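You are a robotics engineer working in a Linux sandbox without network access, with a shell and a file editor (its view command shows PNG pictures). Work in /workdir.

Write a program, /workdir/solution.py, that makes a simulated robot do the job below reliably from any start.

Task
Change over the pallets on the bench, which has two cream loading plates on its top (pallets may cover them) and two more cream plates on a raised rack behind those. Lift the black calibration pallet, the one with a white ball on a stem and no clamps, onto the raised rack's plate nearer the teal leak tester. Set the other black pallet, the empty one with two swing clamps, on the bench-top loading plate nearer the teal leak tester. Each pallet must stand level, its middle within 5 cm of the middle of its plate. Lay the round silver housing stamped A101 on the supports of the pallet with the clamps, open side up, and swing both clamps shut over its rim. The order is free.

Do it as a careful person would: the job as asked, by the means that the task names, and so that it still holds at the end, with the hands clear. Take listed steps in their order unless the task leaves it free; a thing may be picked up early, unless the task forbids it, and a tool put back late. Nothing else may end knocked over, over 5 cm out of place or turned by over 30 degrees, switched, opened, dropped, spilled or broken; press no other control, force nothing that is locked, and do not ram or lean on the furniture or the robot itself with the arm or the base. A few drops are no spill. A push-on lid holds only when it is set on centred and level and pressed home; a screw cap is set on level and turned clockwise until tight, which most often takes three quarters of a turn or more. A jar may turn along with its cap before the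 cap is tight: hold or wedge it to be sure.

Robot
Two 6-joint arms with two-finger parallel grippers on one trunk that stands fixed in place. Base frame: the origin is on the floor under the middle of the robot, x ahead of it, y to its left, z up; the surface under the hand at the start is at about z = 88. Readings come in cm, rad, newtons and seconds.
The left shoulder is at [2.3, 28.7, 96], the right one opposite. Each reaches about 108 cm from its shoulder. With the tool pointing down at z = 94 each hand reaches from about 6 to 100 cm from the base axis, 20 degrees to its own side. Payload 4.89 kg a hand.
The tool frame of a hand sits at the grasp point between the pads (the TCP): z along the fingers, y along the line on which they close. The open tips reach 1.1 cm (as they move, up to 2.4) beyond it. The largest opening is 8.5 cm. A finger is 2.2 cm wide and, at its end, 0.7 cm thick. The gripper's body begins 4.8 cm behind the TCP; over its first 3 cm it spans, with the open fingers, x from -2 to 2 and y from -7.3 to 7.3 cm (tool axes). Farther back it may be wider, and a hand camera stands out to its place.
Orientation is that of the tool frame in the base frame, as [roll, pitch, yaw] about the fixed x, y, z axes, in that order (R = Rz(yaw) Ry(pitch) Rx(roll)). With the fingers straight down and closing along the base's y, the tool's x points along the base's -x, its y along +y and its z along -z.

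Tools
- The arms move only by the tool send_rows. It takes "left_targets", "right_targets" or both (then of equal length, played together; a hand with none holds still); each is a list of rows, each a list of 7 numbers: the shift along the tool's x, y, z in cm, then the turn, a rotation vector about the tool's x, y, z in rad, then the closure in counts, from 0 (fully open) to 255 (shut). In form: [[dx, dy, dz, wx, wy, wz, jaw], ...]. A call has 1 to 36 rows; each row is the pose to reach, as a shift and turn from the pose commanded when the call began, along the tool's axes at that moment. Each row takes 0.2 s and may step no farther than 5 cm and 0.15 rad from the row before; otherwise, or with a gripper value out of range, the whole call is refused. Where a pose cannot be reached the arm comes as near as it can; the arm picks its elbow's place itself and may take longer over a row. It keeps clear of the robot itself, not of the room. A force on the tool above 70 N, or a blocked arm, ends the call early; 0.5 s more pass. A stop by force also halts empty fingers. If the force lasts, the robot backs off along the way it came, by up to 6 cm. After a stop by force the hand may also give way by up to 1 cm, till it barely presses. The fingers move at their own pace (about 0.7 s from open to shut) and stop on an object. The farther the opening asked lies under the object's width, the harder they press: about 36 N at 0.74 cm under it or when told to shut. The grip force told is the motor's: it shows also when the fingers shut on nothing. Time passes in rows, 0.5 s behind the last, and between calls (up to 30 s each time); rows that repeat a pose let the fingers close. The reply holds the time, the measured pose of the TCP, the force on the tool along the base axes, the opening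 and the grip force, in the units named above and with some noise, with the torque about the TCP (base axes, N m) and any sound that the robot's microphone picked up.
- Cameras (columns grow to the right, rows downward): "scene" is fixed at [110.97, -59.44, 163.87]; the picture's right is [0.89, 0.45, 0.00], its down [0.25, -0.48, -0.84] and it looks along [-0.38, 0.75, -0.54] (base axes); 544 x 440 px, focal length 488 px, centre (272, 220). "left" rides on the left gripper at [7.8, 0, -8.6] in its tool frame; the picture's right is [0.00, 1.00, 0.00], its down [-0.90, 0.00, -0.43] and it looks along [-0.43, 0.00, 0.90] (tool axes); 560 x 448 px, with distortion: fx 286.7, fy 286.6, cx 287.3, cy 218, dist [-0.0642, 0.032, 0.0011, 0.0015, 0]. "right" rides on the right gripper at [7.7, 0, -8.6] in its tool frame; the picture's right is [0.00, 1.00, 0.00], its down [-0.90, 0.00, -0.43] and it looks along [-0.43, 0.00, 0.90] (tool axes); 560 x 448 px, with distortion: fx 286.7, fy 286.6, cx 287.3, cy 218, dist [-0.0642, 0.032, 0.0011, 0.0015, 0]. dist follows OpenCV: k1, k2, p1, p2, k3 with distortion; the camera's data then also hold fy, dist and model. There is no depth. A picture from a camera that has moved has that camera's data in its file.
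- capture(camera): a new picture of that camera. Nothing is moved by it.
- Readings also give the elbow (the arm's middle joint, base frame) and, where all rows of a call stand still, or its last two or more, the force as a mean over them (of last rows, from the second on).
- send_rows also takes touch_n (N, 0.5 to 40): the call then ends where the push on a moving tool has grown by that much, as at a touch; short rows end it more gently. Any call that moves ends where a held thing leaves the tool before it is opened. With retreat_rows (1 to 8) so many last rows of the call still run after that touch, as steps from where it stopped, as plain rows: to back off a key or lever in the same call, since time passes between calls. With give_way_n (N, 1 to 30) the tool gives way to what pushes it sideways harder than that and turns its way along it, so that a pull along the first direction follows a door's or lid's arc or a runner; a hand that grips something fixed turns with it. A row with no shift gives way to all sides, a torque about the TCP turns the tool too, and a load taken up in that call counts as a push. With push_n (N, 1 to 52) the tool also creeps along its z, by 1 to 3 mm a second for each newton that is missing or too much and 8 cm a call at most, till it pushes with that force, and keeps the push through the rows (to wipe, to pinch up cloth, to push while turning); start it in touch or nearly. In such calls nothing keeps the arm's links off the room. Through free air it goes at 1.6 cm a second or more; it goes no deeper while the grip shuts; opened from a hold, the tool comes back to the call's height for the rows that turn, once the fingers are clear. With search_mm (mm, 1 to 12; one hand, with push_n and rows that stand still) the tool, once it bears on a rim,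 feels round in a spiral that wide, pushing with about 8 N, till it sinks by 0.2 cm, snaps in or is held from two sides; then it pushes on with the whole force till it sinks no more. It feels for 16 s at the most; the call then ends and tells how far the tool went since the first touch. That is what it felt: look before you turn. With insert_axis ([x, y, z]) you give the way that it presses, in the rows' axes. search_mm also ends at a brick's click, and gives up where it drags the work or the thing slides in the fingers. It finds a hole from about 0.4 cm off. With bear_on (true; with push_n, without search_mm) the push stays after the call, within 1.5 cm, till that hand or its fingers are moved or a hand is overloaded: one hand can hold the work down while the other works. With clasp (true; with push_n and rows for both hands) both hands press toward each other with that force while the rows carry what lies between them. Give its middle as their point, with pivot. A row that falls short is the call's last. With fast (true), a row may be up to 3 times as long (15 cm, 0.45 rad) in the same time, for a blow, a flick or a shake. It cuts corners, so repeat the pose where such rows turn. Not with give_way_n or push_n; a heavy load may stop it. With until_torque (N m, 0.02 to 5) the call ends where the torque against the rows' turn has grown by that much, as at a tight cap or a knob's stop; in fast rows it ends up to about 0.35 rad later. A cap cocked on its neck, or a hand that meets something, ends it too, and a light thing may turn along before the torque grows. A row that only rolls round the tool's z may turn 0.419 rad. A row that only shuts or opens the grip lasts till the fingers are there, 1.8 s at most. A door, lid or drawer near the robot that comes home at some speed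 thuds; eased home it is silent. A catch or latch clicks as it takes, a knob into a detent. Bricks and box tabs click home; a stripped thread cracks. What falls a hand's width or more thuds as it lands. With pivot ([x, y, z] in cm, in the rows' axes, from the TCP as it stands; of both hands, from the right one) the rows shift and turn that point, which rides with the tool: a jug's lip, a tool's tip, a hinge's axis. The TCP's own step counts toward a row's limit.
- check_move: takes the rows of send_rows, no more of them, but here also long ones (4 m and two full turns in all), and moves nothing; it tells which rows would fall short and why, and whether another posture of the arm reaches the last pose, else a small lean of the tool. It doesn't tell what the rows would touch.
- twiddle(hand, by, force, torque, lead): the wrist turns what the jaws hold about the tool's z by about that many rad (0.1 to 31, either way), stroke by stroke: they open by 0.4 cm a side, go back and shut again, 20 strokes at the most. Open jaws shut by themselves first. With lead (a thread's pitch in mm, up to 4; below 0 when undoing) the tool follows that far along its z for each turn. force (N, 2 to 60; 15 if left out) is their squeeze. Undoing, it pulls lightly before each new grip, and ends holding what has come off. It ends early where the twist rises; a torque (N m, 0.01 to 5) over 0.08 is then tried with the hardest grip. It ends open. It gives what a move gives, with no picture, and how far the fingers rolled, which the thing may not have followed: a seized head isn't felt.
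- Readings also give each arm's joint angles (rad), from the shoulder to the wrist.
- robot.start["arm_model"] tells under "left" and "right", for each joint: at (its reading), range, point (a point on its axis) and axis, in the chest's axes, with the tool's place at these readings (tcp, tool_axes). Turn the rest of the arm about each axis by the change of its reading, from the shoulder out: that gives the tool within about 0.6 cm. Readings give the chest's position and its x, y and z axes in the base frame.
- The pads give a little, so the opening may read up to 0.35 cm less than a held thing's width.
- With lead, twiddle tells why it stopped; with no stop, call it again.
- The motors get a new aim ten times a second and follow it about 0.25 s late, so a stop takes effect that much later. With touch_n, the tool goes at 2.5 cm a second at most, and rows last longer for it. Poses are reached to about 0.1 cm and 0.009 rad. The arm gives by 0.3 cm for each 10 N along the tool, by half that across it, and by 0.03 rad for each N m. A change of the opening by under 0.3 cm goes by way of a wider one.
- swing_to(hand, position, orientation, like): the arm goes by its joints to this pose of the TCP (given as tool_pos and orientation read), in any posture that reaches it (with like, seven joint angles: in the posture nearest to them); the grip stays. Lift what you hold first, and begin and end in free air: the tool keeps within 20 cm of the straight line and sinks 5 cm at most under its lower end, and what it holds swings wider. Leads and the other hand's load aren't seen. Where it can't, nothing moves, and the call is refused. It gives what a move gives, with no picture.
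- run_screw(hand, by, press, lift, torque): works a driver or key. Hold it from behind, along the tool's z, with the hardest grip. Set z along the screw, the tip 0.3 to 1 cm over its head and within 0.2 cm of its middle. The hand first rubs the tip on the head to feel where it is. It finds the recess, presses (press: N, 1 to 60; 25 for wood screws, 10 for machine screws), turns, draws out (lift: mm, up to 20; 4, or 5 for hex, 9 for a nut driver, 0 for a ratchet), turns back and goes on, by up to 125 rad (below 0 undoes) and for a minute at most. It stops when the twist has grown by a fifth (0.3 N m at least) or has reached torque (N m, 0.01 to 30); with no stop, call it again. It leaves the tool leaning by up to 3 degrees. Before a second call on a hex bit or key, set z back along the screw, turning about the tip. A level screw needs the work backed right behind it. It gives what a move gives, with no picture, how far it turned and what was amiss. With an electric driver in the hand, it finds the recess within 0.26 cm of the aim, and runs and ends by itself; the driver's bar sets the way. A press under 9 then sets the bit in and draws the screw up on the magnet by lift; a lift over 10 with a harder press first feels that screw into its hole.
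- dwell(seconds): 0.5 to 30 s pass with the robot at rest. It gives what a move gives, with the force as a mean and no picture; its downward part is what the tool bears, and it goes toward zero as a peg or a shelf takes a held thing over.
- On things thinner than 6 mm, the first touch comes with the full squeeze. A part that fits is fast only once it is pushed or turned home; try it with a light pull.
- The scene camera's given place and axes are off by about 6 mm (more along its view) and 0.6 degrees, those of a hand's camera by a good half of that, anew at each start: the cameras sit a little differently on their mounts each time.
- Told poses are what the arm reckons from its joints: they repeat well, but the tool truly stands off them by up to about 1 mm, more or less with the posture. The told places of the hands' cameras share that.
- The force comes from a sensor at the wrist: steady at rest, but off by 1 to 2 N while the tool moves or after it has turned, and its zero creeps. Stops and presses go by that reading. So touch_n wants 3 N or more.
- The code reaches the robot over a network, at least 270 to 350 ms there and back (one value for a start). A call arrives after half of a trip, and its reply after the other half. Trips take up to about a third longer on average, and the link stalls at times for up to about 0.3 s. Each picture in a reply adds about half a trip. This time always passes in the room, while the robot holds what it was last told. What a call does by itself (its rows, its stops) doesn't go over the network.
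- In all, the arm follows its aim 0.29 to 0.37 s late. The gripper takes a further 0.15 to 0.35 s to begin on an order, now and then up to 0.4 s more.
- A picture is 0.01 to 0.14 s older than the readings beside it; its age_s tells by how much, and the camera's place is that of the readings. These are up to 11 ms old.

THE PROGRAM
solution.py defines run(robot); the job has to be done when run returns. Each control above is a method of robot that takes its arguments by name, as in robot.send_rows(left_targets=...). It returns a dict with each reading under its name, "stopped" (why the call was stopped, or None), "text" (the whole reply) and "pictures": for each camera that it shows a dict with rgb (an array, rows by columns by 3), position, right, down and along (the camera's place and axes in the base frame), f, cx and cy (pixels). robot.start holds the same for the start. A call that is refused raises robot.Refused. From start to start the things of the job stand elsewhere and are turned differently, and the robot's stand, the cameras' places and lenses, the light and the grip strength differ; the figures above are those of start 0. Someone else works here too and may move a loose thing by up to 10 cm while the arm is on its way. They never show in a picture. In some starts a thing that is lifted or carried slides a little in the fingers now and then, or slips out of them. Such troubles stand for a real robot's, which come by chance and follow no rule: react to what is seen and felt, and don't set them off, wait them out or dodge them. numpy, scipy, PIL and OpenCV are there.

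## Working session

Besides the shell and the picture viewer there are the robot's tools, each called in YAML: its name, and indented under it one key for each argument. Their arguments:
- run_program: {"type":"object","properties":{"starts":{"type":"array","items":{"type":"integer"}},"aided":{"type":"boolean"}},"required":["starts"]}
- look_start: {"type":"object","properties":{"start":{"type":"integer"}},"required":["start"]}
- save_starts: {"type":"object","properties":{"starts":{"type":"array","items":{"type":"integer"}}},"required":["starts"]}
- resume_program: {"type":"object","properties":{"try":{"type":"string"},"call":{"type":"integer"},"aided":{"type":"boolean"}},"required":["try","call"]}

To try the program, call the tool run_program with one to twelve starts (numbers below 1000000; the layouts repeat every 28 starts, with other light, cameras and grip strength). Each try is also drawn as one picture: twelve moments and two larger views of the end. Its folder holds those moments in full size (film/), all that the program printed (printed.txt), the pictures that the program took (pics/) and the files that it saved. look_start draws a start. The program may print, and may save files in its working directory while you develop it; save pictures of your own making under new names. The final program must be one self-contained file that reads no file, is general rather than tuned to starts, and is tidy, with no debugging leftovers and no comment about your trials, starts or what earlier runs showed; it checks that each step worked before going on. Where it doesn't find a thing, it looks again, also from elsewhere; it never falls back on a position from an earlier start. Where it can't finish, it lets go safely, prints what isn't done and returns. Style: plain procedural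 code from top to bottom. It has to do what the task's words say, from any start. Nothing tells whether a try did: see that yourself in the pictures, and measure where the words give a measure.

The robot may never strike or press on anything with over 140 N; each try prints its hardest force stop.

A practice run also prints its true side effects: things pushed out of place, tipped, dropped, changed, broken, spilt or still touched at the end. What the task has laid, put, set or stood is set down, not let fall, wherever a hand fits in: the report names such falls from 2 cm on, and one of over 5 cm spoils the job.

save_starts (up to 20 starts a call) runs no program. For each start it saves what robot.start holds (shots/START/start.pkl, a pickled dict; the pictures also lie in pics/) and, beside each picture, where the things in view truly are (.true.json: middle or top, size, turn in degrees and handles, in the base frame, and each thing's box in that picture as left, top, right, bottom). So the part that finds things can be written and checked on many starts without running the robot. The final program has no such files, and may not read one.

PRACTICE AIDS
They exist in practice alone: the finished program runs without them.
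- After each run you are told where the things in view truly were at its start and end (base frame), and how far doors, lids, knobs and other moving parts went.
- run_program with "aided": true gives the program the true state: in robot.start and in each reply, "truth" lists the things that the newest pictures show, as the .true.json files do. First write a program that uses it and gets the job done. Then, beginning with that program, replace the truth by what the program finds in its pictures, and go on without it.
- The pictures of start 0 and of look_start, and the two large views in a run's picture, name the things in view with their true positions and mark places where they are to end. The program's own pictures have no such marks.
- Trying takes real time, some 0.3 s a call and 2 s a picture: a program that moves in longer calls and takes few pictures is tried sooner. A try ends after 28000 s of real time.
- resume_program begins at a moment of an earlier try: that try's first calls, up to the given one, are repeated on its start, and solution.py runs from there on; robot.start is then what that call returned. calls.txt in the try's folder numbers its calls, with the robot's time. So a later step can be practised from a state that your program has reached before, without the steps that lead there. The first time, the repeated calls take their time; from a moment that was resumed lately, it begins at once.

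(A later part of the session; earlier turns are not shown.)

```bash
cd /workdir; sed -n 1,420p solution.py
```

```text
"""Pallet changeover: calibration pallet to the rack, clamp pallet to the loading plate,
housing onto the clamp pallet, both clamps shut.

The hand on the leak tester's side does the work. Things are found by fitting models of their
edges to that hand's pictures. Lengths are in cm, angles in degrees, poses are 4x4 matrices.
"""
from contextlib import suppress
from types import SimpleNamespace

import cv2
import numpy as np
from scipy.interpolate import interp1d
from scipy.optimize import least_squares
from scipy.spatial.transform import Rotation

BENCH_Z = 88.0
PLATE_Z = BENCH_Z + 1.2
RACK_Z = BENCH_Z + 13.0
TRAVEL_Z = BENCH_Z + 21.0
WIDE = 8.5


class Trouble(Exception):
    """A step cannot be finished."""


# ---------------------------------------------------------------- geometry

def frame(x=0.0, y=0.0, z=0.0, yaw=0.0, pitch=0.0, roll=0.0):
    pose = np.eye(4)
    pose[:3, :3] = Rotation.from_euler("ZYX", [yaw, pitch, roll], degrees=True).as_matrix()
    pose[:3, 3] = x, y, z
    return pose


def numbers(pose):
    """The arguments of frame() that give this pose."""
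    return np.r_[pose[:3, 3], Rotation.from_matrix(pose[:3, :3]).as_euler("ZYX", degrees=True)]


def between(a, b):
    """Pose b in the axes of pose a."""
    return np.linalg.inv(a) @ b


def gap(a, b):
    """The distance and the angle between two poses."""
    d = between(a, b)
    return np.linalg.norm(d[:3, 3]), np.degrees(Rotation.from_matrix(d[:3, :3]).magnitude())


def near(a, b, distance, angle):
    return bool(np.all(np.less(gap(a, b), (distance, angle))))


def tilt(pose):
    return np.degrees(np.arccos(np.clip(pose[2, 2], -1, 1)))


def placed(pose, points):
    return np.asarray(points, float) @ pose[:3, :3].T + pose[:3, 3]


def unit(vectors):
    return vectors / (np.linalg.norm(vectors, axis=-1, keepdims=True) + 1e-12)


def wrapped(angle, period=360.0):
    return (angle + period / 2) % period - period / 2


DOWN = frame(pitch=180)


def hand_at(x, y, z, yaw=0.0, lean=0.0, side=0.0):
    """A tool pose with the fingers down, leaning ahead and to the left by these angles."""
    return frame(x, y, z, yaw, -lean, side) @ DOWN


def raised(pose, by):
    return frame(z=by) @ pose


def backed(tool, by):
    return tool @ frame(z=-by)


def level_at(pose, height):
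    x, y, _, yaw, _, _ = numbers(pose)
    return frame(x, y, height, yaw)


# ---------------------------------------------------------------- edge models of the things
# A thing's origin is the middle of its underside (of a plate: of its top). A pallet's x points
# away from its tan block. One row is one edge point: anchor (3), outward direction (3), distance
# from the anchor, shade of the inner side, from where it shows, whether it tells the thing apart.

DARK, BRIGHT = 1, -1
ALWAYS, FAR_SIDE, NEAR_SIDE, BALL = 0, 1, -1, 2
RADIUS, SHADE, SHOWS, MARK = 6, 7, 8, 9


def ring(x, y, z, radius, count, shade, shows=ALWAYS, mark=False):
    angles = (np.arange(count) + 0.5) * 2 * np.pi / count
    return [[x, y, z, np.cos(a), np.sin(a), 0, radius, shade, shows, mark] for a in angles]


def sides(xs, half_width, z, shade, shows):
    return [[x, 0, z, 0, s, 0, half_width, shade, shows, False] for x in xs for s in (-1, 1)]


def end(x, ys, z, shade, shows):
    return [[x, y, z, np.sign(x), 0, 0, 0, shade, shows, False] for y in ys]


def rings(places, *args, **options):
    return [row for x, y in places for row in ring(x, y, *args, **options)]


def corners(x, y):
    return [(x, y), (x, -y), (-x, y), (-x, -y)]


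LUGS = [(10.25 * np.cos(a), 10.25 * np.sin(a)) for a in np.radians(np.arange(0, 360, 36))]
POSTS = corners(7.4, 4.0)
RIM_Z = 3.4
BOSS_Z, BOSS_RADIUS = 7.8, 3.96
DECK = (sides(np.linspace(-11, 11, 23), 8.8, 1.6, DARK, FAR_SIDE)
        + end(12.5, np.linspace(-7.3, 7.3, 21), 1.6, DARK, FAR_SIDE)
        + end(-12.5, [-7.3, -6.6, -5.9, 5.9, 6.6, 7.3], 1.6, DARK, FAR_SIDE)
        + sides(np.linspace(-17.2, -14.2, 4), 4.65, 2.9, DARK, FAR_SIDE)
        + end(-17.8, np.linspace(-4, 4, 9), 2.9, DARK, FAR_SIDE)
        + rings([(-15.2, 2.8), (-15.2, -2.8)], 3.05, 0.45, 6, DARK))

# period: the turn after which it looks the same; grip: the tool's pose on it; opening: of the
# fingers on their way there; touch: the force (N) that tells it is borne; clear: its pose when just
# lifted off; carry_z: the height it is carried over; least_lean: of the hand, to reach its goal.
BALL_PALLET = SimpleNamespace(
    name="calibration pallet", period=360, opening=4.0, touch=18, least_lean=34,
    grip=backed(hand_at(0, 0, 7.8, yaw=-20, lean=35), 0.4),
    clear=frame(z=1.4), carry_z=RACK_Z + 1.3,
    edges=np.array(DECK + ring(0, 0, 11.2, 0.98, 12, BRIGHT, BALL, mark=True)
                   + ring(0, 0, 1.6, 1.3, 24, DARK, NEAR_SIDE, mark=True)
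                   + ring(0, 0, 2.4, 1.3, 24, BRIGHT, NEAR_SIDE)))
# Held by its central disc and tipped towards the tan block, so that both pads bear the same load.
CLAMP_PALLET = SimpleNamespace(
    name="clamp pallet", period=360, opening=WIDE, touch=18, least_lean=-25,
    grip=hand_at(0, 0, 6.5, yaw=-90),
    clear=frame(x=-12.5, z=0.5, pitch=-11) @ frame(x=12.5), carry_z=PLATE_Z + 1.0,
    edges=np.array(DECK + ring(0, 0, 8.35, 0.72, 16, BRIGHT, mark=True)
                   + rings(POSTS, 7.45, 0.92, 8, BRIGHT, FAR_SIDE)
                   + rings(POSTS, 7.45, 0.92, 14, BRIGHT, NEAR_SIDE, mark=True)
                   + rings(POSTS, 1.6, 1.03, 14, DARK, NEAR_SIDE, mark=True)))
HOUSING = SimpleNamespace(
    name="housing", period=36, opening=4.0, touch=6, least_lean=-25,
    grip=hand_at(0, 9.4, 3.0, side=-9.5),
    clear=frame(z=1.4), carry_z=PLATE_Z + 9.6,
    edges=np.array(ring(0, 0, RIM_Z, 9.96, 40, BRIGHT) + ring(0, 0, 1.0, 4.06, 24, DARK)
                   + ring(0, 0, RIM_Z, 9.11, 50, DARK, mark=True)
                   + ring(0, 0, 1.0, 4.71, 24, BRIGHT, NEAR_SIDE, mark=True)
                   + ring(0, 0, 0.5, 4.95, 24, DARK, NEAR_SIDE)
                   + rings(LUGS, RIM_Z, 0.2, 4, DARK)))
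PLATE = SimpleNamespace(
    name="cream plate", period=180,
    edges=np.array(sides(np.linspace(-13.5, 13.5, 20), 4.97, 0, BRIGHT, ALWAYS)
                   + end(13.98, np.linspace(-4.5, 4.5, 9), 0, BRIGHT, ALWAYS)
                   + end(-13.98, np.linspace(-4.5, 4.5, 9), 0, BRIGHT, ALWAYS)
                   + rings(corners(11.5, 3.8), 0, 0.45, 8, DARK, mark=True)))

# From a plate of the rack to about the loading plate in front of it.
STATION = frame(x=-32.3)
# On the clamp pallet: the housing's seat, with its lugs clear of the clamps, and the shut clamps.
SEAT = frame(z=7.5, yaw=60)
PIVOTS = [frame(8.9, 8.0, 11.5, yaw=222), frame(-8.9, -8.0, 11.5, yaw=42)]
CLAMP_SHUT, CLAMP_OPEN = 0, 95
CLAMP = np.array(sides(np.linspace(-1.1, 1.1, 8), 0.55, 1.8, DARK, FAR_SIDE)
                 + sides(np.linspace(-1.1, 1.1, 4), 0.55, 1.0, DARK, NEAR_SIDE)
                 + sides(np.linspace(2.2, 3.2, 6), 0.56, 0, DARK, FAR_SIDE)
                 + sides(np.linspace(1.6, 3.2, 9), 0.56, -0.45, DARK, NEAR_SIDE)
                 + end(3.38, np.linspace(-0.35, 0.35, 4), 0, DARK, ALWAYS)
                 + end(-1.65, np.linspace(-0.2, 0.2, 3), 1.4, DARK, ALWAYS))


# ---------------------------------------------------------------- pictures

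def make_view(picture, mount, tool=None, opening=0.0):
    """A picture with its camera's pose; mount corrects the pose that came with it."""
    camera = np.eye(4)
    camera[:3] = np.array([picture[k] for k in ("right", "down", "along", "position")]).T
    rgb = np.asarray(picture["rgb"], np.float32)
    return SimpleNamespace(
        rgb=rgb, grey=cv2.GaussianBlur(rgb.mean(axis=2), (0, 0), 0.8), camera=camera @ mount,
        focal=np.array([picture["f"], picture.get("fy", picture["f"])]),
        centre=np.array([picture["cx"], picture["cy"]]) - 0.5,
        lens=picture.get("dist", np.zeros(5)), tool=tool, opening=opening)


def project(view, points):
    local = (points - view.camera[:3, 3]) @ view.camera[:3, :3]
    x, y = np.moveaxis(np.clip(local[..., :2] / np.maximum(local[..., 2:], 1e-3), -3, 3), -1, 0)
    k1, k2, p1, p2, k3 = view.lens
    r2 = np.minimum(x * x + y * y, 2.5)
    gain = 1 + r2 * (k1 + r2 * (k2 + r2 * k3))
    bent = np.stack([x * gain + 2 * p1 * x * y + p2 * (r2 + 2 * x * x),
                     y * gain + 2 * p2 * x * y + p1 * (r2 + 2 * y * y)], axis=-1)
    return view.centre + view.focal * bent


def sample(image, pixels):
    """The image's values at a 2-D array of pixel places."""
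    return cv2.remap(image, pixels.astype(np.float32), None, cv2.INTER_CUBIC,
                     borderMode=cv2.BORDER_REPLICATE)


def in_sight(view, points):
    """Which points lie within the picture and are not behind the camera's own gripper."""
    pixels = project(view, points)
    seen = np.all((pixels > 3) & (pixels < np.array(view.grey.shape[::-1]) - 4), axis=-1)
    if view.tool is None:
        return seen
    eye = between(view.tool, view.camera)[:3, 3]
    rays = placed(np.linalg.inv(view.tool), points) - eye + 1e-9
    jaw = view.opening / 2
    tip = 2.6 - 1.2 * (view.opening / 8.5) ** 2
    boxes = [((-1.3, jaw - 0.15, -2), (1.3, jaw + 1.7, tip)),
             ((-1.7, jaw, -7), (1.7, jaw + 3.2, tip - 3.6)),
             ((-2.0, 0, -12), (2.0, 7.3, -4.3))]
    for box in boxes:
        for side in (-1, 1):
            a, b = [(np.multiply(corner, (1, side, 1)) - eye) / rays for corner in box]
            enter, leave = np.minimum(a, b).max(axis=-1), np.maximum(a, b).min(axis=-1)
            seen &= ~((enter < leave) & (enter < 1) & (leave > 0))
    return seen


def match_edges(view, thing, pose, reach):
    """Looks across each edge that should show, up to reach pixels, for a step in brightness."""
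    edges = thing.edges
    anchors, outward = edges[:, :3], edges[:, 3:6]
    to_eye = unit(between(pose, view.camera)[:3, 3] - anchors - edges[:, [RADIUS]] * outward)
    axis = np.where(edges[:, [SHOWS]] == BALL, to_eye, [0, 0, 1])
    tangent = unit(np.cross(axis, outward))
    outward = np.cross(tangent, axis)
    points = anchors + edges[:, [RADIUS]] * outward
    facing = np.sum(outward * to_eye, axis=1)
    shown = (in_sight(view, placed(pose, points))
             & ~((edges[:, SHOWS] == FAR_SIDE) & (facing > 0.02))
             & ~((edges[:, SHOWS] == NEAR_SIDE) & (facing < 0.1)))
    if thing is CLAMP_PALLET:
        rise = BOSS_Z - points[:, 2]
        crossing = points + to_eye * (rise / to_eye[:, 2])[:, None]
        shown &= (rise < 0) | (np.hypot(crossing[:, 0], crossing[:, 1]) > BOSS_RADIUS)
    pixels = project(view, placed(pose, points))
    along = unit(project(view, placed(pose, points + 0.01 * tangent)) - pixels)
    across = along[:, ::-1] * (-1, 1)

    offsets = np.arange(-reach - 1, reach + 1.25, 0.5)
    profile = sample(view.grey, pixels[:, None] + offsets[:, None] * across[:, None])
    slope = (profile[:, 2:] - profile[:, :-2]) * edges[:, [SHADE]]
    outline = np.isin(edges[:, [SHOWS]], (FAR_SIDE, BALL))
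    slope = np.where(outline, np.maximum(slope, -0.5 * slope), slope)
    before, here, after = slope[:, :-2], slope[:, 1:-1], slope[:, 2:]
    contrast = here / (profile[:, 2:-2] + 60)
    peak = (here >= before) & (here > after) & (contrast > 0.015)
    merit = np.sqrt(contrast * peak) * np.exp(-0.5 * (offsets[2:-2] / reach) ** 2)
    best = np.arange(len(edges)), merit.argmax(axis=1)
    bend = np.maximum(2 * here[best] - before[best] - after[best], 1e-6)
    offset = offsets[2:-2][best[1]] + 0.25 * (after[best] - before[best]) / bend
    found = shown & peak[best]
    distance = np.linalg.norm(placed(pose, points) - view.camera[:3, 3], axis=1)
    tolerance = np.maximum(1.2, 0.09 * view.focal[0] / distance)
    return SimpleNamespace(
        shown=shown, agrees=found & (np.abs(offset) < tolerance), points=points[found],
        across=across[found], pixels=(pixels + offset[:, None] * across)[found])


def misses(view, match, pose):
    """By how many pixels the matched edge points miss the edges seen, at this pose."""
    return np.sum((project(view, placed(pose, match.points)) - match.pixels) * match.across, axis=1)


FREE = np.array([1, 1, 1, 5, 5, 5.0])
LEVEL = FREE * [1, 1, 1, 1, 0, 0]
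FLAT = FREE * [1, 1, 0, 1, 0, 0]


def fit(view, thing, pose, slack, reaches=(8, 4, 2, 2)):
    """Draws the pose onto the edges seen; slack is how readily each of its six numbers gives."""
    for reach in reaches:
        match = match_edges(view, thing, pose, reach)
        change = least_squares(
            lambda c: np.r_[misses(view, match, pose @ frame(*(c * slack))), c * reach / 6],
            np.zeros(6), loss="cauchy", f_scale=reach / 4, max_nfev=15).x
        pose = pose @ frame(*(change * slack))
    return pose


def support(view, thing, pose):
    """The share of the thing's edges, and of its telling ones, that the picture bears out."""
    match = match_edges(view, thing, pose, 4)
    marks = match.shown & (thing.edges[:, MARK] > 0)
    overall = match.agrees.sum() / max(match.shown.sum(), 40)
    telling = match.agrees[marks].sum() / max(marks.sum(), 8)
    return min(overall, telling + 0.1)


def lugs_matched(view, pose):
    """The housing's pose, turned about its axis so that the lugs lie on their dark holes."""
    turns = [pose @ frame(yaw=a) for a in np.arange(-18, 18, 0.5)]
    holes = np.array([placed(turned, [(x, y, RIM_Z) for x, y in LUGS]) for turned in turns])
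    around = np.min([sample(view.grey, project(view, holes + (x, y, 0)))
                     for x, y in corners(0.27, 0.27)], axis=0)
    depth = (around - sample(view.grey, project(view, holes))).clip(0) * in_sight(view, holes)
    return turns[int(depth.sum(axis=1).argmax())]


def best_fit(view, thing, guesses, slack, needed, reaches=(8, 4, 2, 2)):
    """The best fit that starts from one of the guesses, or None if none has the needed support."""
    best = None
    for guess in guesses:
        pose = fit(view, thing, guess, slack, reaches)
        if thing is HOUSING:
            pose = fit(view, thing, lugs_matched(view, pose), slack, (2,))
        share = support(view, thing, pose)
        if share > needed:
            best, needed = pose, share
        if share > 0.9:
            break
    return best


def likely_poses(view, thing, plane):
    """The poses on a plane, around its origin, at which the picture looks most like the thing."""
    cell, size, margin = 0.5, 180, 40
    steps = (np.arange(size) - size / 2) * cell
    xs, ys = np.meshgrid(steps, steps, indexing="ij")
    slopes = {}
    for level in np.unique(thing.edges[:, 2]):
        grid = placed(plane, np.dstack([xs, ys, np.full_like(xs, level)]))
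        flat = cv2.GaussianBlur(np.log(sample(view.grey, project(view, grid)) + 40), (0, 0), 0.7)
        slope = np.array(np.gradient(flat))
        slope *= in_sight(view, grid) / (np.hypot(*slope) + 0.03)
        slopes[level] = np.pad(slope, ((0, 0), (margin, margin), (margin, margin)))

    yaws = np.arange(-thing.period / 2, thing.period / 2, 4.5)
    scores = np.zeros((len(yaws), size, size), np.float32)
    points = thing.edges[:, :3] + thing.edges[:, [RADIUS]] * thing.edges[:, 3:6]
    for score, yaw in zip(scores, yaws):
        cells = np.rint(placed(frame(yaw=yaw), points)[:, :2] / cell).astype(int) + margin
        rising = placed(frame(yaw=yaw), thing.edges[:, 3:6] * thing.edges[:, [SHADE]])
        for (i, j), (a, b, _), level in zip(cells, rising.tolist(), thing.edges[:, 2]):
            window = slopes[level][:, i:i + size, j:j + size]
            score += a * window[0] + b * window[1]

    likely = []
    for _ in range(6):
        k, i, j = np.unravel_index(scores.argmax(), scores.shape)
        likely.append((scores[k, i, j], plane @ frame(steps[i], steps[j], 0, yaws[k])))
        alike = np.abs(wrapped(yaws - yaws[k], thing.period)) < 25
        scores[alike, max(i - 5, 0):i + 6, max(j - 5, 0):j + 6] = -np.inf
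    return likely


def scan(view, thing, planes):
    """The poses of such things in the picture that lie about on one of the planes, best first."""
    likely = [entry for plane in planes for entry in likely_poses(view, thing, plane)]
    guesses = planes[:1] + [pose for _, pose in sorted(likely, key=lambda entry: -entry[0])[:24]]
    rough = [fit(view, thing, guess, FLAT, (8,)) for guess in guesses]
    slack = LEVEL if thing is PLATE else FREE
    fits = [best_fit(view, thing, [pose, pose @ frame(yaw=180)], slack, 0.55) for pose in rough]
    poses = []
    for pose in sorted((p for p in fits if p is not None), key=lambda p: -support(view, thing, p)):
        if all(gap(pose, other)[0] > 8 for other in poses):
            poses.append(pose)
    return poses


def odd_planes(spot):
    """The planes on which a thing may lie there when it leans or rests on something else."""
    tips = [(0, 0)] + [(heading, lean) for lean in (20, 35, 50) for heading in range(0, 360, 30)]
    return [frame(*spot[:2, 3], BENCH_Z + 4, heading, lean) @ frame(z=offset)
            for heading, lean in tips for offset in range(-6, 10, 3)]


def clamp_angle(view, pivot):
    """How far the clamp on this pivot stands open, by its dark outline; None if it is not seen."""
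    bands = np.array([CLAMP[:, :3] + (CLAMP[:, [RADIUS]] + out) * CLAMP[:, 3:6]
                      for out in (0, -0.1, -0.2, 0.2)])
    best, needed = None, 0.6
    for angle in range(CLAMP_SHUT - 6, CLAMP_OPEN + 7):
        pose = pivot @ frame(yaw=angle)
        facing = np.sum(CLAMP[:, 3:6] * (between(pose, view.camera)[:3, 3] - bands[0]), axis=1)
        points = placed(pose, bands[:, facing * CLAMP[:, SHOWS] <= 0])
        *inside, outside = np.log(sample(view.grey, project(view, points)) + 40)
        contrast = np.clip((outside - np.min(inside, axis=0)) / 0.15, 0, 1)
        score = np.mean(contrast * in_sight(view, points[-1]))
        if score > needed:
            best, needed = angle, score
    return best


def teal_places(view):
    """The places on the bench at which this picture shows teal."""
    xs, ys = np.meshgrid(np.arange(30.0, 110), np.arange(-100.0, 100), indexing="ij")
    grid = np.dstack([xs, ys, np.full_like(xs, BENCH_Z + 5)])
    seen = in_sight(view, grid)
    if not seen.any():
        return grid[seen]
    colours = sample(cv2.blur(view.rgb, (3, 3)), project(view, grid)).clip(1, 255)
    cast = np.median((colours / colours.mean(axis=2, keepdims=True))[seen], axis=0)
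    hue, saturation, value = cv2.split(cv2.cvtColor(colours / cast, cv2.COLOR_RGB2HSV))
    teal = seen & (hue > 175) & (hue < 208) & (saturation > 0.25) & (value > 45)
    return grid[cv2.morphologyEx(teal.astype(np.uint8), cv2.MORPH_OPEN, np.ones((3, 3))) > 0]


# ---------------------------------------------------------------- moving

def read(arm, name):
    return arm.reading[f"{arm.hand}_{name}"]
```

```bash
cd /workdir; sed -n 420,820p solution.py
```

```text
def tool_pose(arm):
    return frame(*read(arm, "tool_pos"), *np.degrees(read(arm, "orientation"))[::-1])


def gripping(arm):
    return arm.opening == 0 and read(arm, "grip_width") > 0.4 and read(arm, "grip_force") > 5


def rows_for(arm, poses):
    steps = [between(tool_pose(arm), pose) for pose in poses]
    closure = 255 * (1 - arm.opening / WIDE)
    rows = [np.r_[s[:3, 3], Rotation.from_matrix(s[:3, :3]).as_rotvec(), closure] for s in steps]
    return {f"{arm.hand}_targets": np.array(rows).tolist()}


def send(arm, poses, **options):
    """Takes the tool through these poses; tells whether it got there without being stopped."""
    for first in range(0, len(poses), 36):
        part = poses[first:first + 36]
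        arm.reading = arm.robot.send_rows(**rows_for(arm, part), **options)
        if arm.reading["stopped"] or not near(tool_pose(arm), part[-1], 0.9, 2):
            return False
    return True


def path(stops, shares):
    """Tool poses at these shares of a way through the stops, on which the wrist stays ahead."""
    values = [numbers(stop @ DOWN) for stop in stops]
    lengths = np.cumsum([0] + [gap(a, b)[0] + 1e-3 for a, b in zip(stops, stops[1:])])
    return [frame(*v) @ DOWN for v in interp1d(lengths / lengths[-1], values, axis=0)(shares)]


def move(arm, target, pace=4.0, **options):
    """A straight, eased move of at most pace cm a row."""
    start = tool_pose(arm)
    change = numbers(target @ DOWN) - numbers(start @ DOWN)
    length = max(np.linalg.norm(change[:3]), np.abs(change[3:]).sum() / 1.6)
    shares = (1 - np.cos(np.linspace(0, np.pi, int(length * np.pi / 2 / pace) + 3)[1:])) / 2
    return send(arm, path([start, target], shares) + [target], **options)


def set_jaws(arm, opening):
    arm.opening = opening
    send(arm, [tool_pose(arm)] * 3)


def travel(arm, target):
    """Takes the empty hand to the target, over the top of the things on the bench."""
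    start = tool_pose(arm)
    stops = [raised(p, TRAVEL_Z - p[2, 3]) for p in (start, target) if p[2, 3] < TRAVEL_Z - 1]
    for stop in (stops if gap(start, target)[0] > 3 else []) + [target]:
        move(arm, stop)
        if arm.reading["stopped"]:
            raise Trouble(f"the arm was stopped on its way ({arm.reading['stopped']})")


# ---------------------------------------------------------------- looking

def look(arm):
    picture = arm.robot.capture(camera=arm.hand)["pictures"][arm.hand]
    return make_view(picture, arm.mount, tool_pose(arm), read(arm, "grip_width"))


def look_at(arm, pose, distance, yaw=0.0, lean=0.0, roll=0.0):
    """A view of a place from over it, tipped as the place is."""
    arm.opening = WIDE
    stand = backed(pose @ hand_at(0, 0, 0, yaw - numbers(pose)[3], lean), distance)
    travel(arm, raised(stand, max(TRAVEL_Z - stand[2, 3], 0)) @ frame(yaw=roll))
    return look(arm)


def survey(arm, pose, distance):
    """A view of a place from the side of the arm's base; the farther away, the more it leans."""
    x, y = pose[:2, 3] - arm.robot.start["arm_model"][arm.hand]["point"][0][:2]
    lean = np.clip(np.hypot(x, y) - 60, 0, 30)
    return look_at(arm, pose, distance, np.degrees(np.arctan2(y, x)), lean)


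def refit(view, thing, pose, others=()):
    """Measures a thing that should be about at this pose or one of the others; None if it isn't."""
    shifts = np.diag([0.7, 0.7, 0.7, 4, 4, 4])
    guesses = [pose, *others] + [pose @ frame(*shift) for shift in np.r_[shifts, -shifts]]
    return best_fit(view, thing, guesses, FREE, 0.65, (20, 20, 10, 10, 5, 2, 2))


def calibrate(arm, plate):
    """Finds how the camera sits on the hand from views of a plate; gives the plate's pose."""
    sights = []
    for stand in ((24, -35, 30, -80), (24, -15, 25, 0), (24, 5, 30, 80), (14, -15, 40, 0)):
        view = look_at(arm, plate @ frame(x=-4), *stand)
        pose = refit(view, PLATE, plate)
        if pose is not None:
            sights.append((view, match_edges(view, PLATE, pose, 2)))
    if len(sights) < 3:
        raise Trouble("the rack's plate cannot be seen well enough")

    def errors(c):
        pose, shift = plate @ frame(c[6], c[7], 0, c[8]), np.linalg.inv(frame(*c[:6]))
        return np.concatenate([misses(view, match, view.camera @ shift @ between(view.camera, pose))
                               for view, match in sights] + [c[:6]])

    c = least_squares(errors, np.zeros(9), loss="soft_l1", f_scale=0.5).x
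    arm.mount = arm.mount @ frame(*c[:6])
    return plate @ frame(c[6], c[7], 0, c[8])


# ---------------------------------------------------------------- finding

def find_tester(left, right):
    """The place of the teal leak tester."""
    views = [make_view(left.robot.start["pictures"]["scene"], np.eye(4)), look(left), look(right)]
    places = np.concatenate([teal_places(view) for view in views])
    for arm in (left, right):
        if len(places) < 50:
            places = teal_places(survey(arm, frame(60, 50 * arm.side, BENCH_Z), 40))
    if len(places) < 50:
        raise Trouble("the leak tester is not in sight")
    return frame(*np.median(places, axis=0))


def find_rack_plate(arm, tester):
    """The one of the rack's two plates that is nearer the tester."""
    plates = []
    for x, y in ((95, 15), (90, 30), (95, 0), (80, 15), (95, 45)):
        spot = frame(x, y * arm.side, RACK_Z)
        for plate in scan(survey(arm, spot, 27), PLATE, [spot]):
            if abs(plate[2, 3] - RACK_Z) < 3 and all(gap(plate, p)[0] > 8 for p in plates):
                plates.append(level_at(plate, RACK_Z))
        if len(plates) >= 2:
            return min(plates, key=lambda plate: gap(plate, tester)[0])
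    raise Trouble("the rack's two plates are not in sight")


def find(arm, thing, around, within=200):
    """Looks for a thing at a likely place, then over the bench; a second view must bear it out."""
    spots = [frame(x, y * arm.side, BENCH_Z) for x in (36, 60) for y in (-28, -5, 18, 40)]
    spots.sort(key=lambda spot: gap(spot, around)[0])
    for spot in [around] + spots:
        view = survey(arm, spot, 30)
        poses = scan(view, thing, [spot])
        if not poses and thing is not PLATE and gap(spot, around)[0] < 20:
            poses = scan(view, thing, odd_planes(spot))
        for pose in poses:
            if gap(pose, around)[0] < within:
                pose = refit(survey(arm, raised(pose, 5), 22), thing, pose)
                if pose is not None:
                    return pose
    raise Trouble(f"the {thing.name} is not in sight")


# ---------------------------------------------------------------- handling

def pick(arm, thing, pose):
    """Closes in on a thing, measuring it anew at each stop, and grips it; gives its pose."""
    distances = [12, 4, 0]
    arm.opening = thing.opening
    travel(arm, backed(pose @ thing.grip, distances[0]))
    for _ in range(8):
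        pose = refit(look(arm), thing, pose)
        if pose is None:
            raise Trouble(f"the {thing.name} is no longer where it was")
        grip = pose @ thing.grip
        if near(tool_pose(arm), backed(grip, distances[0]), 0.25 + distances[0] / 20, 3):
            distances.pop(0)
        if not distances:
            set_jaws(arm, 0)
            arm.load, arm.trail = thing, [tool_pose(arm)]
            return held_pose(arm, between(pose, tool_pose(arm)))
        if not move(arm, backed(grip, distances[0]), touch_n=6):
            break
    raise Trouble(f"the fingers did not get round the {thing.name}")


def held_pose(arm, grip):
    """The pose of the load, which may have slid since the tool sat on it at this grip."""
    if arm.reading["stopped"]:
        arm.reading = arm.robot.dwell(seconds=1.5)
    if not gripping(arm):
        raise Trouble(f"the {arm.load.name} is not between the fingers")
    pose, *swung = [tool_pose(arm) @ frame(pitch=angle) @ np.linalg.inv(grip)
                    for angle in (0, -7, 7, -14, 14, -22, 22)]
    pose = refit(look(arm), arm.load, pose, swung)
    if pose is None:
        raise Trouble(f"the {arm.load.name} is not seen in the hand as it was gripped")
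    return pose


def droop(pose):
    """How far the low edge of a tilted load hangs under its middle."""
    return 12.5 * np.sin(np.radians(tilt(pose)))


def aim(thing, grip, place):
    """The tool pose that holds a thing over a place, as level as the hand's least lean allows."""
    _, _, _, yaw, pitch, side = numbers(place @ grip @ DOWN)
    target = hand_at(0, 0, 0, yaw, max(-pitch, thing.least_lean), side)
    hanging = target @ np.linalg.inv(grip)
    target[:3, 3] = place[:3, 3] - hanging[:3, 3]
    return raised(target, droop(between(place, hanging)))


def steer(arm, pose, place, distance, angle, touch):
    """Takes the load to a place, making up for how it hangs in the fingers; gives its pose."""
    for attempt in range(6):
        grip = between(pose, tool_pose(arm))
        target = aim(arm.load, grip, place)
        leeway = 1 + attempt / 2
        if near(tool_pose(arm), target, distance * leeway, angle * leeway):
            return pose
        move(arm, target, 1.5, touch_n=touch)
        pose = held_pose(arm, grip)
    raise Trouble(f"the {arm.load.name} does not follow the hand")


def route(arm, start, goal):
    """The level places over which the load goes from the start to the goal."""
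    if gap(start, goal)[0] < 3:
        return [start]
    low, high = [start], [goal]
    if arm.load is BALL_PALLET and start[2, 3] < RACK_Z - 1:
        # It rises in front of the rack, never under its beam.
        low.append(level_at(goal @ STATION, max(start[2, 3], PLATE_Z)))
    if arm.load is HOUSING:
        # It comes in low from the free side, through the gap between the clamps.
        pallet = goal @ np.linalg.inv(SEAT)
        x, y, _ = between(pallet, start)[:3, 3]
        beside, inside = np.multiply([(3.2, -23), (3.2, -7)], arm.side)
        lane = [(x, beside[1]), beside, inside]
        if np.hypot(x, y) < 8:
            lane = []
        elif abs(x - inside[0]) < 3:
            low, lane = [frame(y=-2 * arm.side) @ start], [inside]
        high = [pallet @ frame(*corner) @ SEAT for corner in lane] + high
    return low + [level_at(stop, max(arm.load.carry_z, start[2, 3])) for stop in low[-1:] + high]


def carry(arm, pose, goal):
    """Lifts the load and brings it to just clear of the goal; gives its pose there."""
    touch = 2 * arm.load.touch
    for stop in route(arm, level_at(pose, pose[2, 3] + droop(pose)), goal):
        pose = steer(arm, pose, stop @ arm.load.clear, 0.5, 3, touch)
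        arm.trail.append(tool_pose(arm))
        touch = 10
    return steer(arm, pose, goal @ arm.load.clear, 0.08, 0.5, touch)


def settle(arm, stops):
    """Goes slowly through the stops and on downwards; tells whether the load came to be borne."""
    way = path([tool_pose(arm), *stops, raised(stops[-1], -2.2)], np.linspace(0, 1, 37)[1:])
    for _ in range(3):
        here = np.argmin([gap(tool_pose(arm), pose)[0] for pose in way])
        send(arm, way[here:], touch_n=arm.load.touch)
        # A touch that comes too high may be a mere jolt, so it is felt for again.
        if not gripping(arm) or tool_pose(arm)[2, 3] < stops[-1][2, 3] + 0.5:
            break
    return bool(arm.reading["stopped"])


def lower(arm, pose, goal):
    """Sets the load on the goal; one that hangs tilted is rolled flat on its low edge."""
    grip = between(pose, tool_pose(arm))
    landing = aim(arm.load, grip, goal)
    flat = frame(*(goal @ grip - landing)[:3, 3]) @ landing
    if not settle(arm, [landing, flat]):
        raise Trouble(f"nothing bears the {arm.load.name} at its goal")


def put_back(arm):
    """Takes the load, as long as it is held, back the way it came and sets it down there."""
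    for stop in arm.trail[:0:-1]:
        if gripping(arm):
            move(arm, stop, 1.5, touch_n=2 * arm.load.touch)
    if gripping(arm):
        settle(arm, arm.trail[:1])


def let_go(arm):
    set_jaws(arm, arm.load.opening if arm.load else max(arm.opening, 4.0))
    arm.load = None
    move(arm, backed(tool_pose(arm), 12), touch_n=15)


def rests_on(pose, goal, height=0.4, angle=1.8):
    off = between(goal, pose)
    return np.hypot(*off[:2, 3]) < 1.5 and abs(off[2, 3]) < height and tilt(off) < angle


def facing_free_side(arm, thing, pose, goal, veer):
    """Of the poses in which a thing looks the same, one whose grip is clear of the clamps."""
    distance = gap(pose, goal)[0]
    facing = numbers(goal)[3] if distance < 8 else veer + (100 * arm.side if distance < 30 else 0)
    turn = facing - numbers(pose)[3]
    return pose @ frame(yaw=turn - wrapped(turn, thing.period))


def transfer(arm, thing, pose, goal):
    """Moves a thing until it is seen to rest on the goal; gives its pose there."""
    nudges = [(0, 0), (0, 0), (0.2, 0), (-0.2, 0), (0, 0.2), (0, -0.2)]
    for veer in (0, 0, 25, 0, -25, 25, 0, -50, 50, 0, 25, 0):
        if rests_on(pose, goal) or not nudges:
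            break
        pose = facing_free_side(arm, thing, pose, goal, veer)
        place = goal @ frame(*nudges[0])
        if thing is HOUSING:
            set_clamps(arm, goal @ np.linalg.inv(SEAT), CLAMP_OPEN)
        try:
            lower(arm, carry(arm, pick(arm, thing, pose), place), place)
            nudges.pop(0)
            pose = goal
        except Trouble as trouble:
            print(f"Trying again: {trouble}.")
            put_back(arm)
            if arm.load and not gripping(arm):
                pose = level_at(tool_pose(arm) @ np.linalg.inv(thing.grip), PLATE_Z)
        let_go(arm)
        seen = refit(look(arm), thing, pose)
        pose = find(arm, thing, pose) if seen is None else seen
    if not rests_on(pose, goal):
        raise Trouble(f"the {thing.name} does not come to rest in its place")
    return pose


def swing(arm, pivot, angle, wanted):
    """Turns a clamp by its knob from its present angle to its stop at the wanted one."""
    x, y, z, yaw, _, _ = numbers(pivot)
    grip = hand_at(x, y, z + 2.7, yaw % 180 - 180 + angle)
    home = grip @ frame(yaw=angle - wanted + 5 * np.sign(angle - wanted))
    arm.opening = 4.0
    travel(arm, raised(grip, 6))
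    if move(arm, grip, touch_n=6):
        set_jaws(arm, 0)
        for _ in range(4):
            resisted = abs(read(arm, "torque")[2]) > 0.2 and arm.reading["stopped"]
            if resisted or not gripping(arm) or move(arm, home, until_torque=0.5):
                break
        set_jaws(arm, 4.0)
    move(arm, raised(tool_pose(arm), 6))


def set_clamps(arm, pallet, wanted):
    """Swings the pallet's clamps until both are seen to stand at the wanted angle."""
    for distance, turn in ((20, -40), (20, -40), (16, -55), (23, -25), (18, -48)):
        view = look_at(arm, pallet @ SEAT, distance, numbers(pallet)[3] + turn)
        angles = [clamp_angle(view, pallet @ pivot) for pivot in PIVOTS]
        amiss = [(pivot, angle) for pivot, angle in zip(PIVOTS, angles)
                 if angle is None or abs(angle - wanted) > 10]
        if not amiss:
            return
        for pivot, angle in amiss:
            if angle is not None:
                swing(arm, pallet @ pivot, angle, wanted)
    raise Trouble("the clamps are not seen at their stops")


# ---------------------------------------------------------------- the job

def run(robot):
    left, right = [SimpleNamespace(robot=robot, hand=hand, side=side, reading=robot.start,
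                                   opening=WIDE, mount=np.eye(4), load=None, trail=[])
                   for hand, side in (("left", 1), ("right", -1))]
    arm = left
    to_do = ["calibration pallet onto the rack", "clamp pallet onto the loading plate",
             "housing onto the clamp pallet", "clamps shut", "last check"]
    try:
        tester = find_tester(left, right)
        arm, idle = (left, right) if tester[1, 3] > 0 else (right, left)
        travel(idle, hand_at(54, 34 * idle.side, BENCH_Z + 72, lean=60))
        rack = calibrate(arm, find_rack_plate(arm, tester))
        station = level_at(rack @ STATION, PLATE_Z)

        transfer(arm, BALL_PALLET, find(arm, BALL_PALLET, station), rack)
        to_do.pop(0)

        plate = level_at(find(arm, PLATE, station, within=12), PLATE_Z)
        pallet = find(arm, CLAMP_PALLET, station @ frame(y=-25 * arm.side))
        pallet = level_at(transfer(arm, CLAMP_PALLET, pallet, plate), PLATE_Z)
        to_do.pop(0)

        housing = find(arm, HOUSING, frame(38, -10 * arm.side, BENCH_Z))
        transfer(arm, HOUSING, housing, pallet @ SEAT)
        to_do.pop(0)

        set_clamps(arm, pallet, CLAMP_SHUT)
        to_do.pop(0)

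        for thing, goal in ((BALL_PALLET, rack), (HOUSING, pallet @ SEAT)):
            if not rests_on(find(arm, thing, goal), goal, height=0.55, angle=2.5):
                raise Trouble(f"the {thing.name} has not stayed in its place")
        print("Done: both pallets are in place and the housing is clamped.")
    except (Trouble, robot.Refused) as trouble:
        print(f"Stopped: {trouble}. Not done: {'; '.join(to_do)}.")
        with suppress(robot.Refused):
            if arm.load:
                put_back(arm)
            if arm.opening == 0:
                let_go(arm)
```

```bash
cd /workdir; cat tmp/slide.py; for s in 153 5005 120457; do echo "== $s"; wc -l runs/026_start$s/calls.txt; ls runs/026_start$s/pics | wc -l; done; sed -n 1,12p runs/026_start153/calls.txt | cut -c1-260
```

```text
import sys,glob,json,numpy as np
sys.dont_write_bytecode=True; sys.path.insert(0,'.')
from PIL import Image
from solution import *
import pickle
ref=pickle.load(open('runs/019_start10/pics.pkl','rb'))[12]
CAM=between(ref['tool'],make_view(ref,np.eye(4)).camera)
for d in sorted(glob.glob('runs/021_*')+glob.glob('runs/022_*')):
    held={t.name:[] for t in (BALL_PALLET,CLAMP_PALLET,HOUSING)}
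    for f in sorted(glob.glob(d+'/pics/*_left.png'))[8:]:
        p=json.load(open(f[:-3]+'json')); p['rgb']=np.array(Image.open(f).convert('RGB'))
        tool=make_view(p,np.eye(4)).camera@np.linalg.inv(CAM)
        for t,o in ((BALL_PALLET,1),(CLAMP_PALLET,7.9),(HOUSING,1)):
            g=tool@np.linalg.inv(t.grip)
            if tilt(g)>25 or g[2,3]>106: continue
            v=make_view(p,np.eye(4),tool,o)
            q=best_fit(v,t,[tool@frame(pitch=a)@np.linalg.inv(t.grip) for a in (0,-7,7)],FREE,0.75,(20,20,10,10,5,2,2))
            if q is not None and gap(q@t.grip,tool)[0]<2.5 and q[2,3]>89.9: held[t.name].append(between(q,tool))
    out=[]
    for n,G in held.items():
        D=np.array([gap(a,b) for a,b in zip(G,G[1:])] or [(0,0)])
        out.append(f"{n[:5]} n{len(G)} {D[:,0].max():.2f}cm {D[:,1].max():.1f}deg")
    print(d[5:],*out,'stops',open(d+'/calls.txt').read().count('dwell'),sep=' | ',flush=True)
== 153
150 runs/026_start153/calls.txt
130
== 5005
155 runs/026_start5005/calls.txt
130
== 120457
170 runs/026_start120457/calls.txt
142
1 0.2 s capture
2 0.7 s capture
3 6.1 s send_rows
4 10.7 s send_rows
5 11.0 s capture
6 18.9 s send_rows
7 19.2 s capture
8 26.4 s send_rows
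9 26.7 s capture
10 33.9 s send_rows
11 34.2 s capture
12 42.1 s send_rows
```

```bash
cd /workdir; cut -c1-170 runs/026_start153/calls.txt | sed -n 45,135p
```

```text
45 123.6 s send_rows
46 123.9 s capture
47 127.4 s send_rows
48 127.7 s capture
49 130.9 s send_rows
50 131.2 s capture
51 136.6 s send_rows
52 138.2 s send_rows
53 138.6 s capture
54 143.2 s send_rows
55 143.5 s capture
56 146.5 s send_rows
57 146.8 s capture
58 149.7 s send_rows
59 150.0 s capture
60 154.3 s send_rows
61 154.7 s capture
62 158.5 s send_rows
63 158.8 s capture
64 163.4 s send_rows
65 165.8 s dwell
66 168.6 s send_rows
67 175.5 s send_rows
68 175.9 s capture
69 182.6 s send_rows
70 182.9 s capture
71 186.7 s send_rows
72 187.0 s capture
73 192.8 s send_rows
74 194.4 s send_rows
75 194.7 s capture
76 199.4 s send_rows
77 199.7 s capture
78 203.3 s send_rows
79 203.7 s capture
80 205.9 s send_rows
81 206.2 s capture
82 211.5 s send_rows
83 211.8 s capture
84 222.6 s send_rows
85 222.9 s capture
86 226.1 s send_rows
87 226.4 s capture
88 233.7 s send_rows
89 237.3 s send_rows
90 243.4 s send_rows
91 243.7 s capture
92 245.5 s send_rows
93 250.7 s send_rows
94 251.0 s capture
95 254.9 s send_rows
96 255.3 s capture
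97 261.5 s send_rows
98 261.8 s capture
99 267.9 s send_rows
100 269.9 s send_rows
101 270.2 s capture
102 274.8 s send_rows
103 275.1 s capture
104 278.2 s send_rows
105 278.5 s capture
106 281.4 s send_rows
107 281.7 s capture
108 284.0 s send_rows
109 284.4 s capture
110 290.4 s send_rows
111 290.7 s capture
112 306.0 s send_rows
113 307.2 s send_rows
114 307.6 s capture
115 322.9 s send_rows
116 323.2 s capture
117 332.6 s send_rows
118 332.9 s capture
119 338.8 s send_rows
120 339.1 s capture
121 342.6 s send_rows
122 343.0 s capture
123 348.7 s send_rows
124 350.7 s send_rows
125 356.8 s send_rows
126 357.1 s capture
127 364.6 s send_rows
128 364.9 s capture
129 367.8 s send_rows
130 371.4 s send_rows
131 373.4 s send_rows
132 379.4 s send_rows
133 381.4 s send_rows
134 383.4 s send_rows
135 389.4 s send_rows
```

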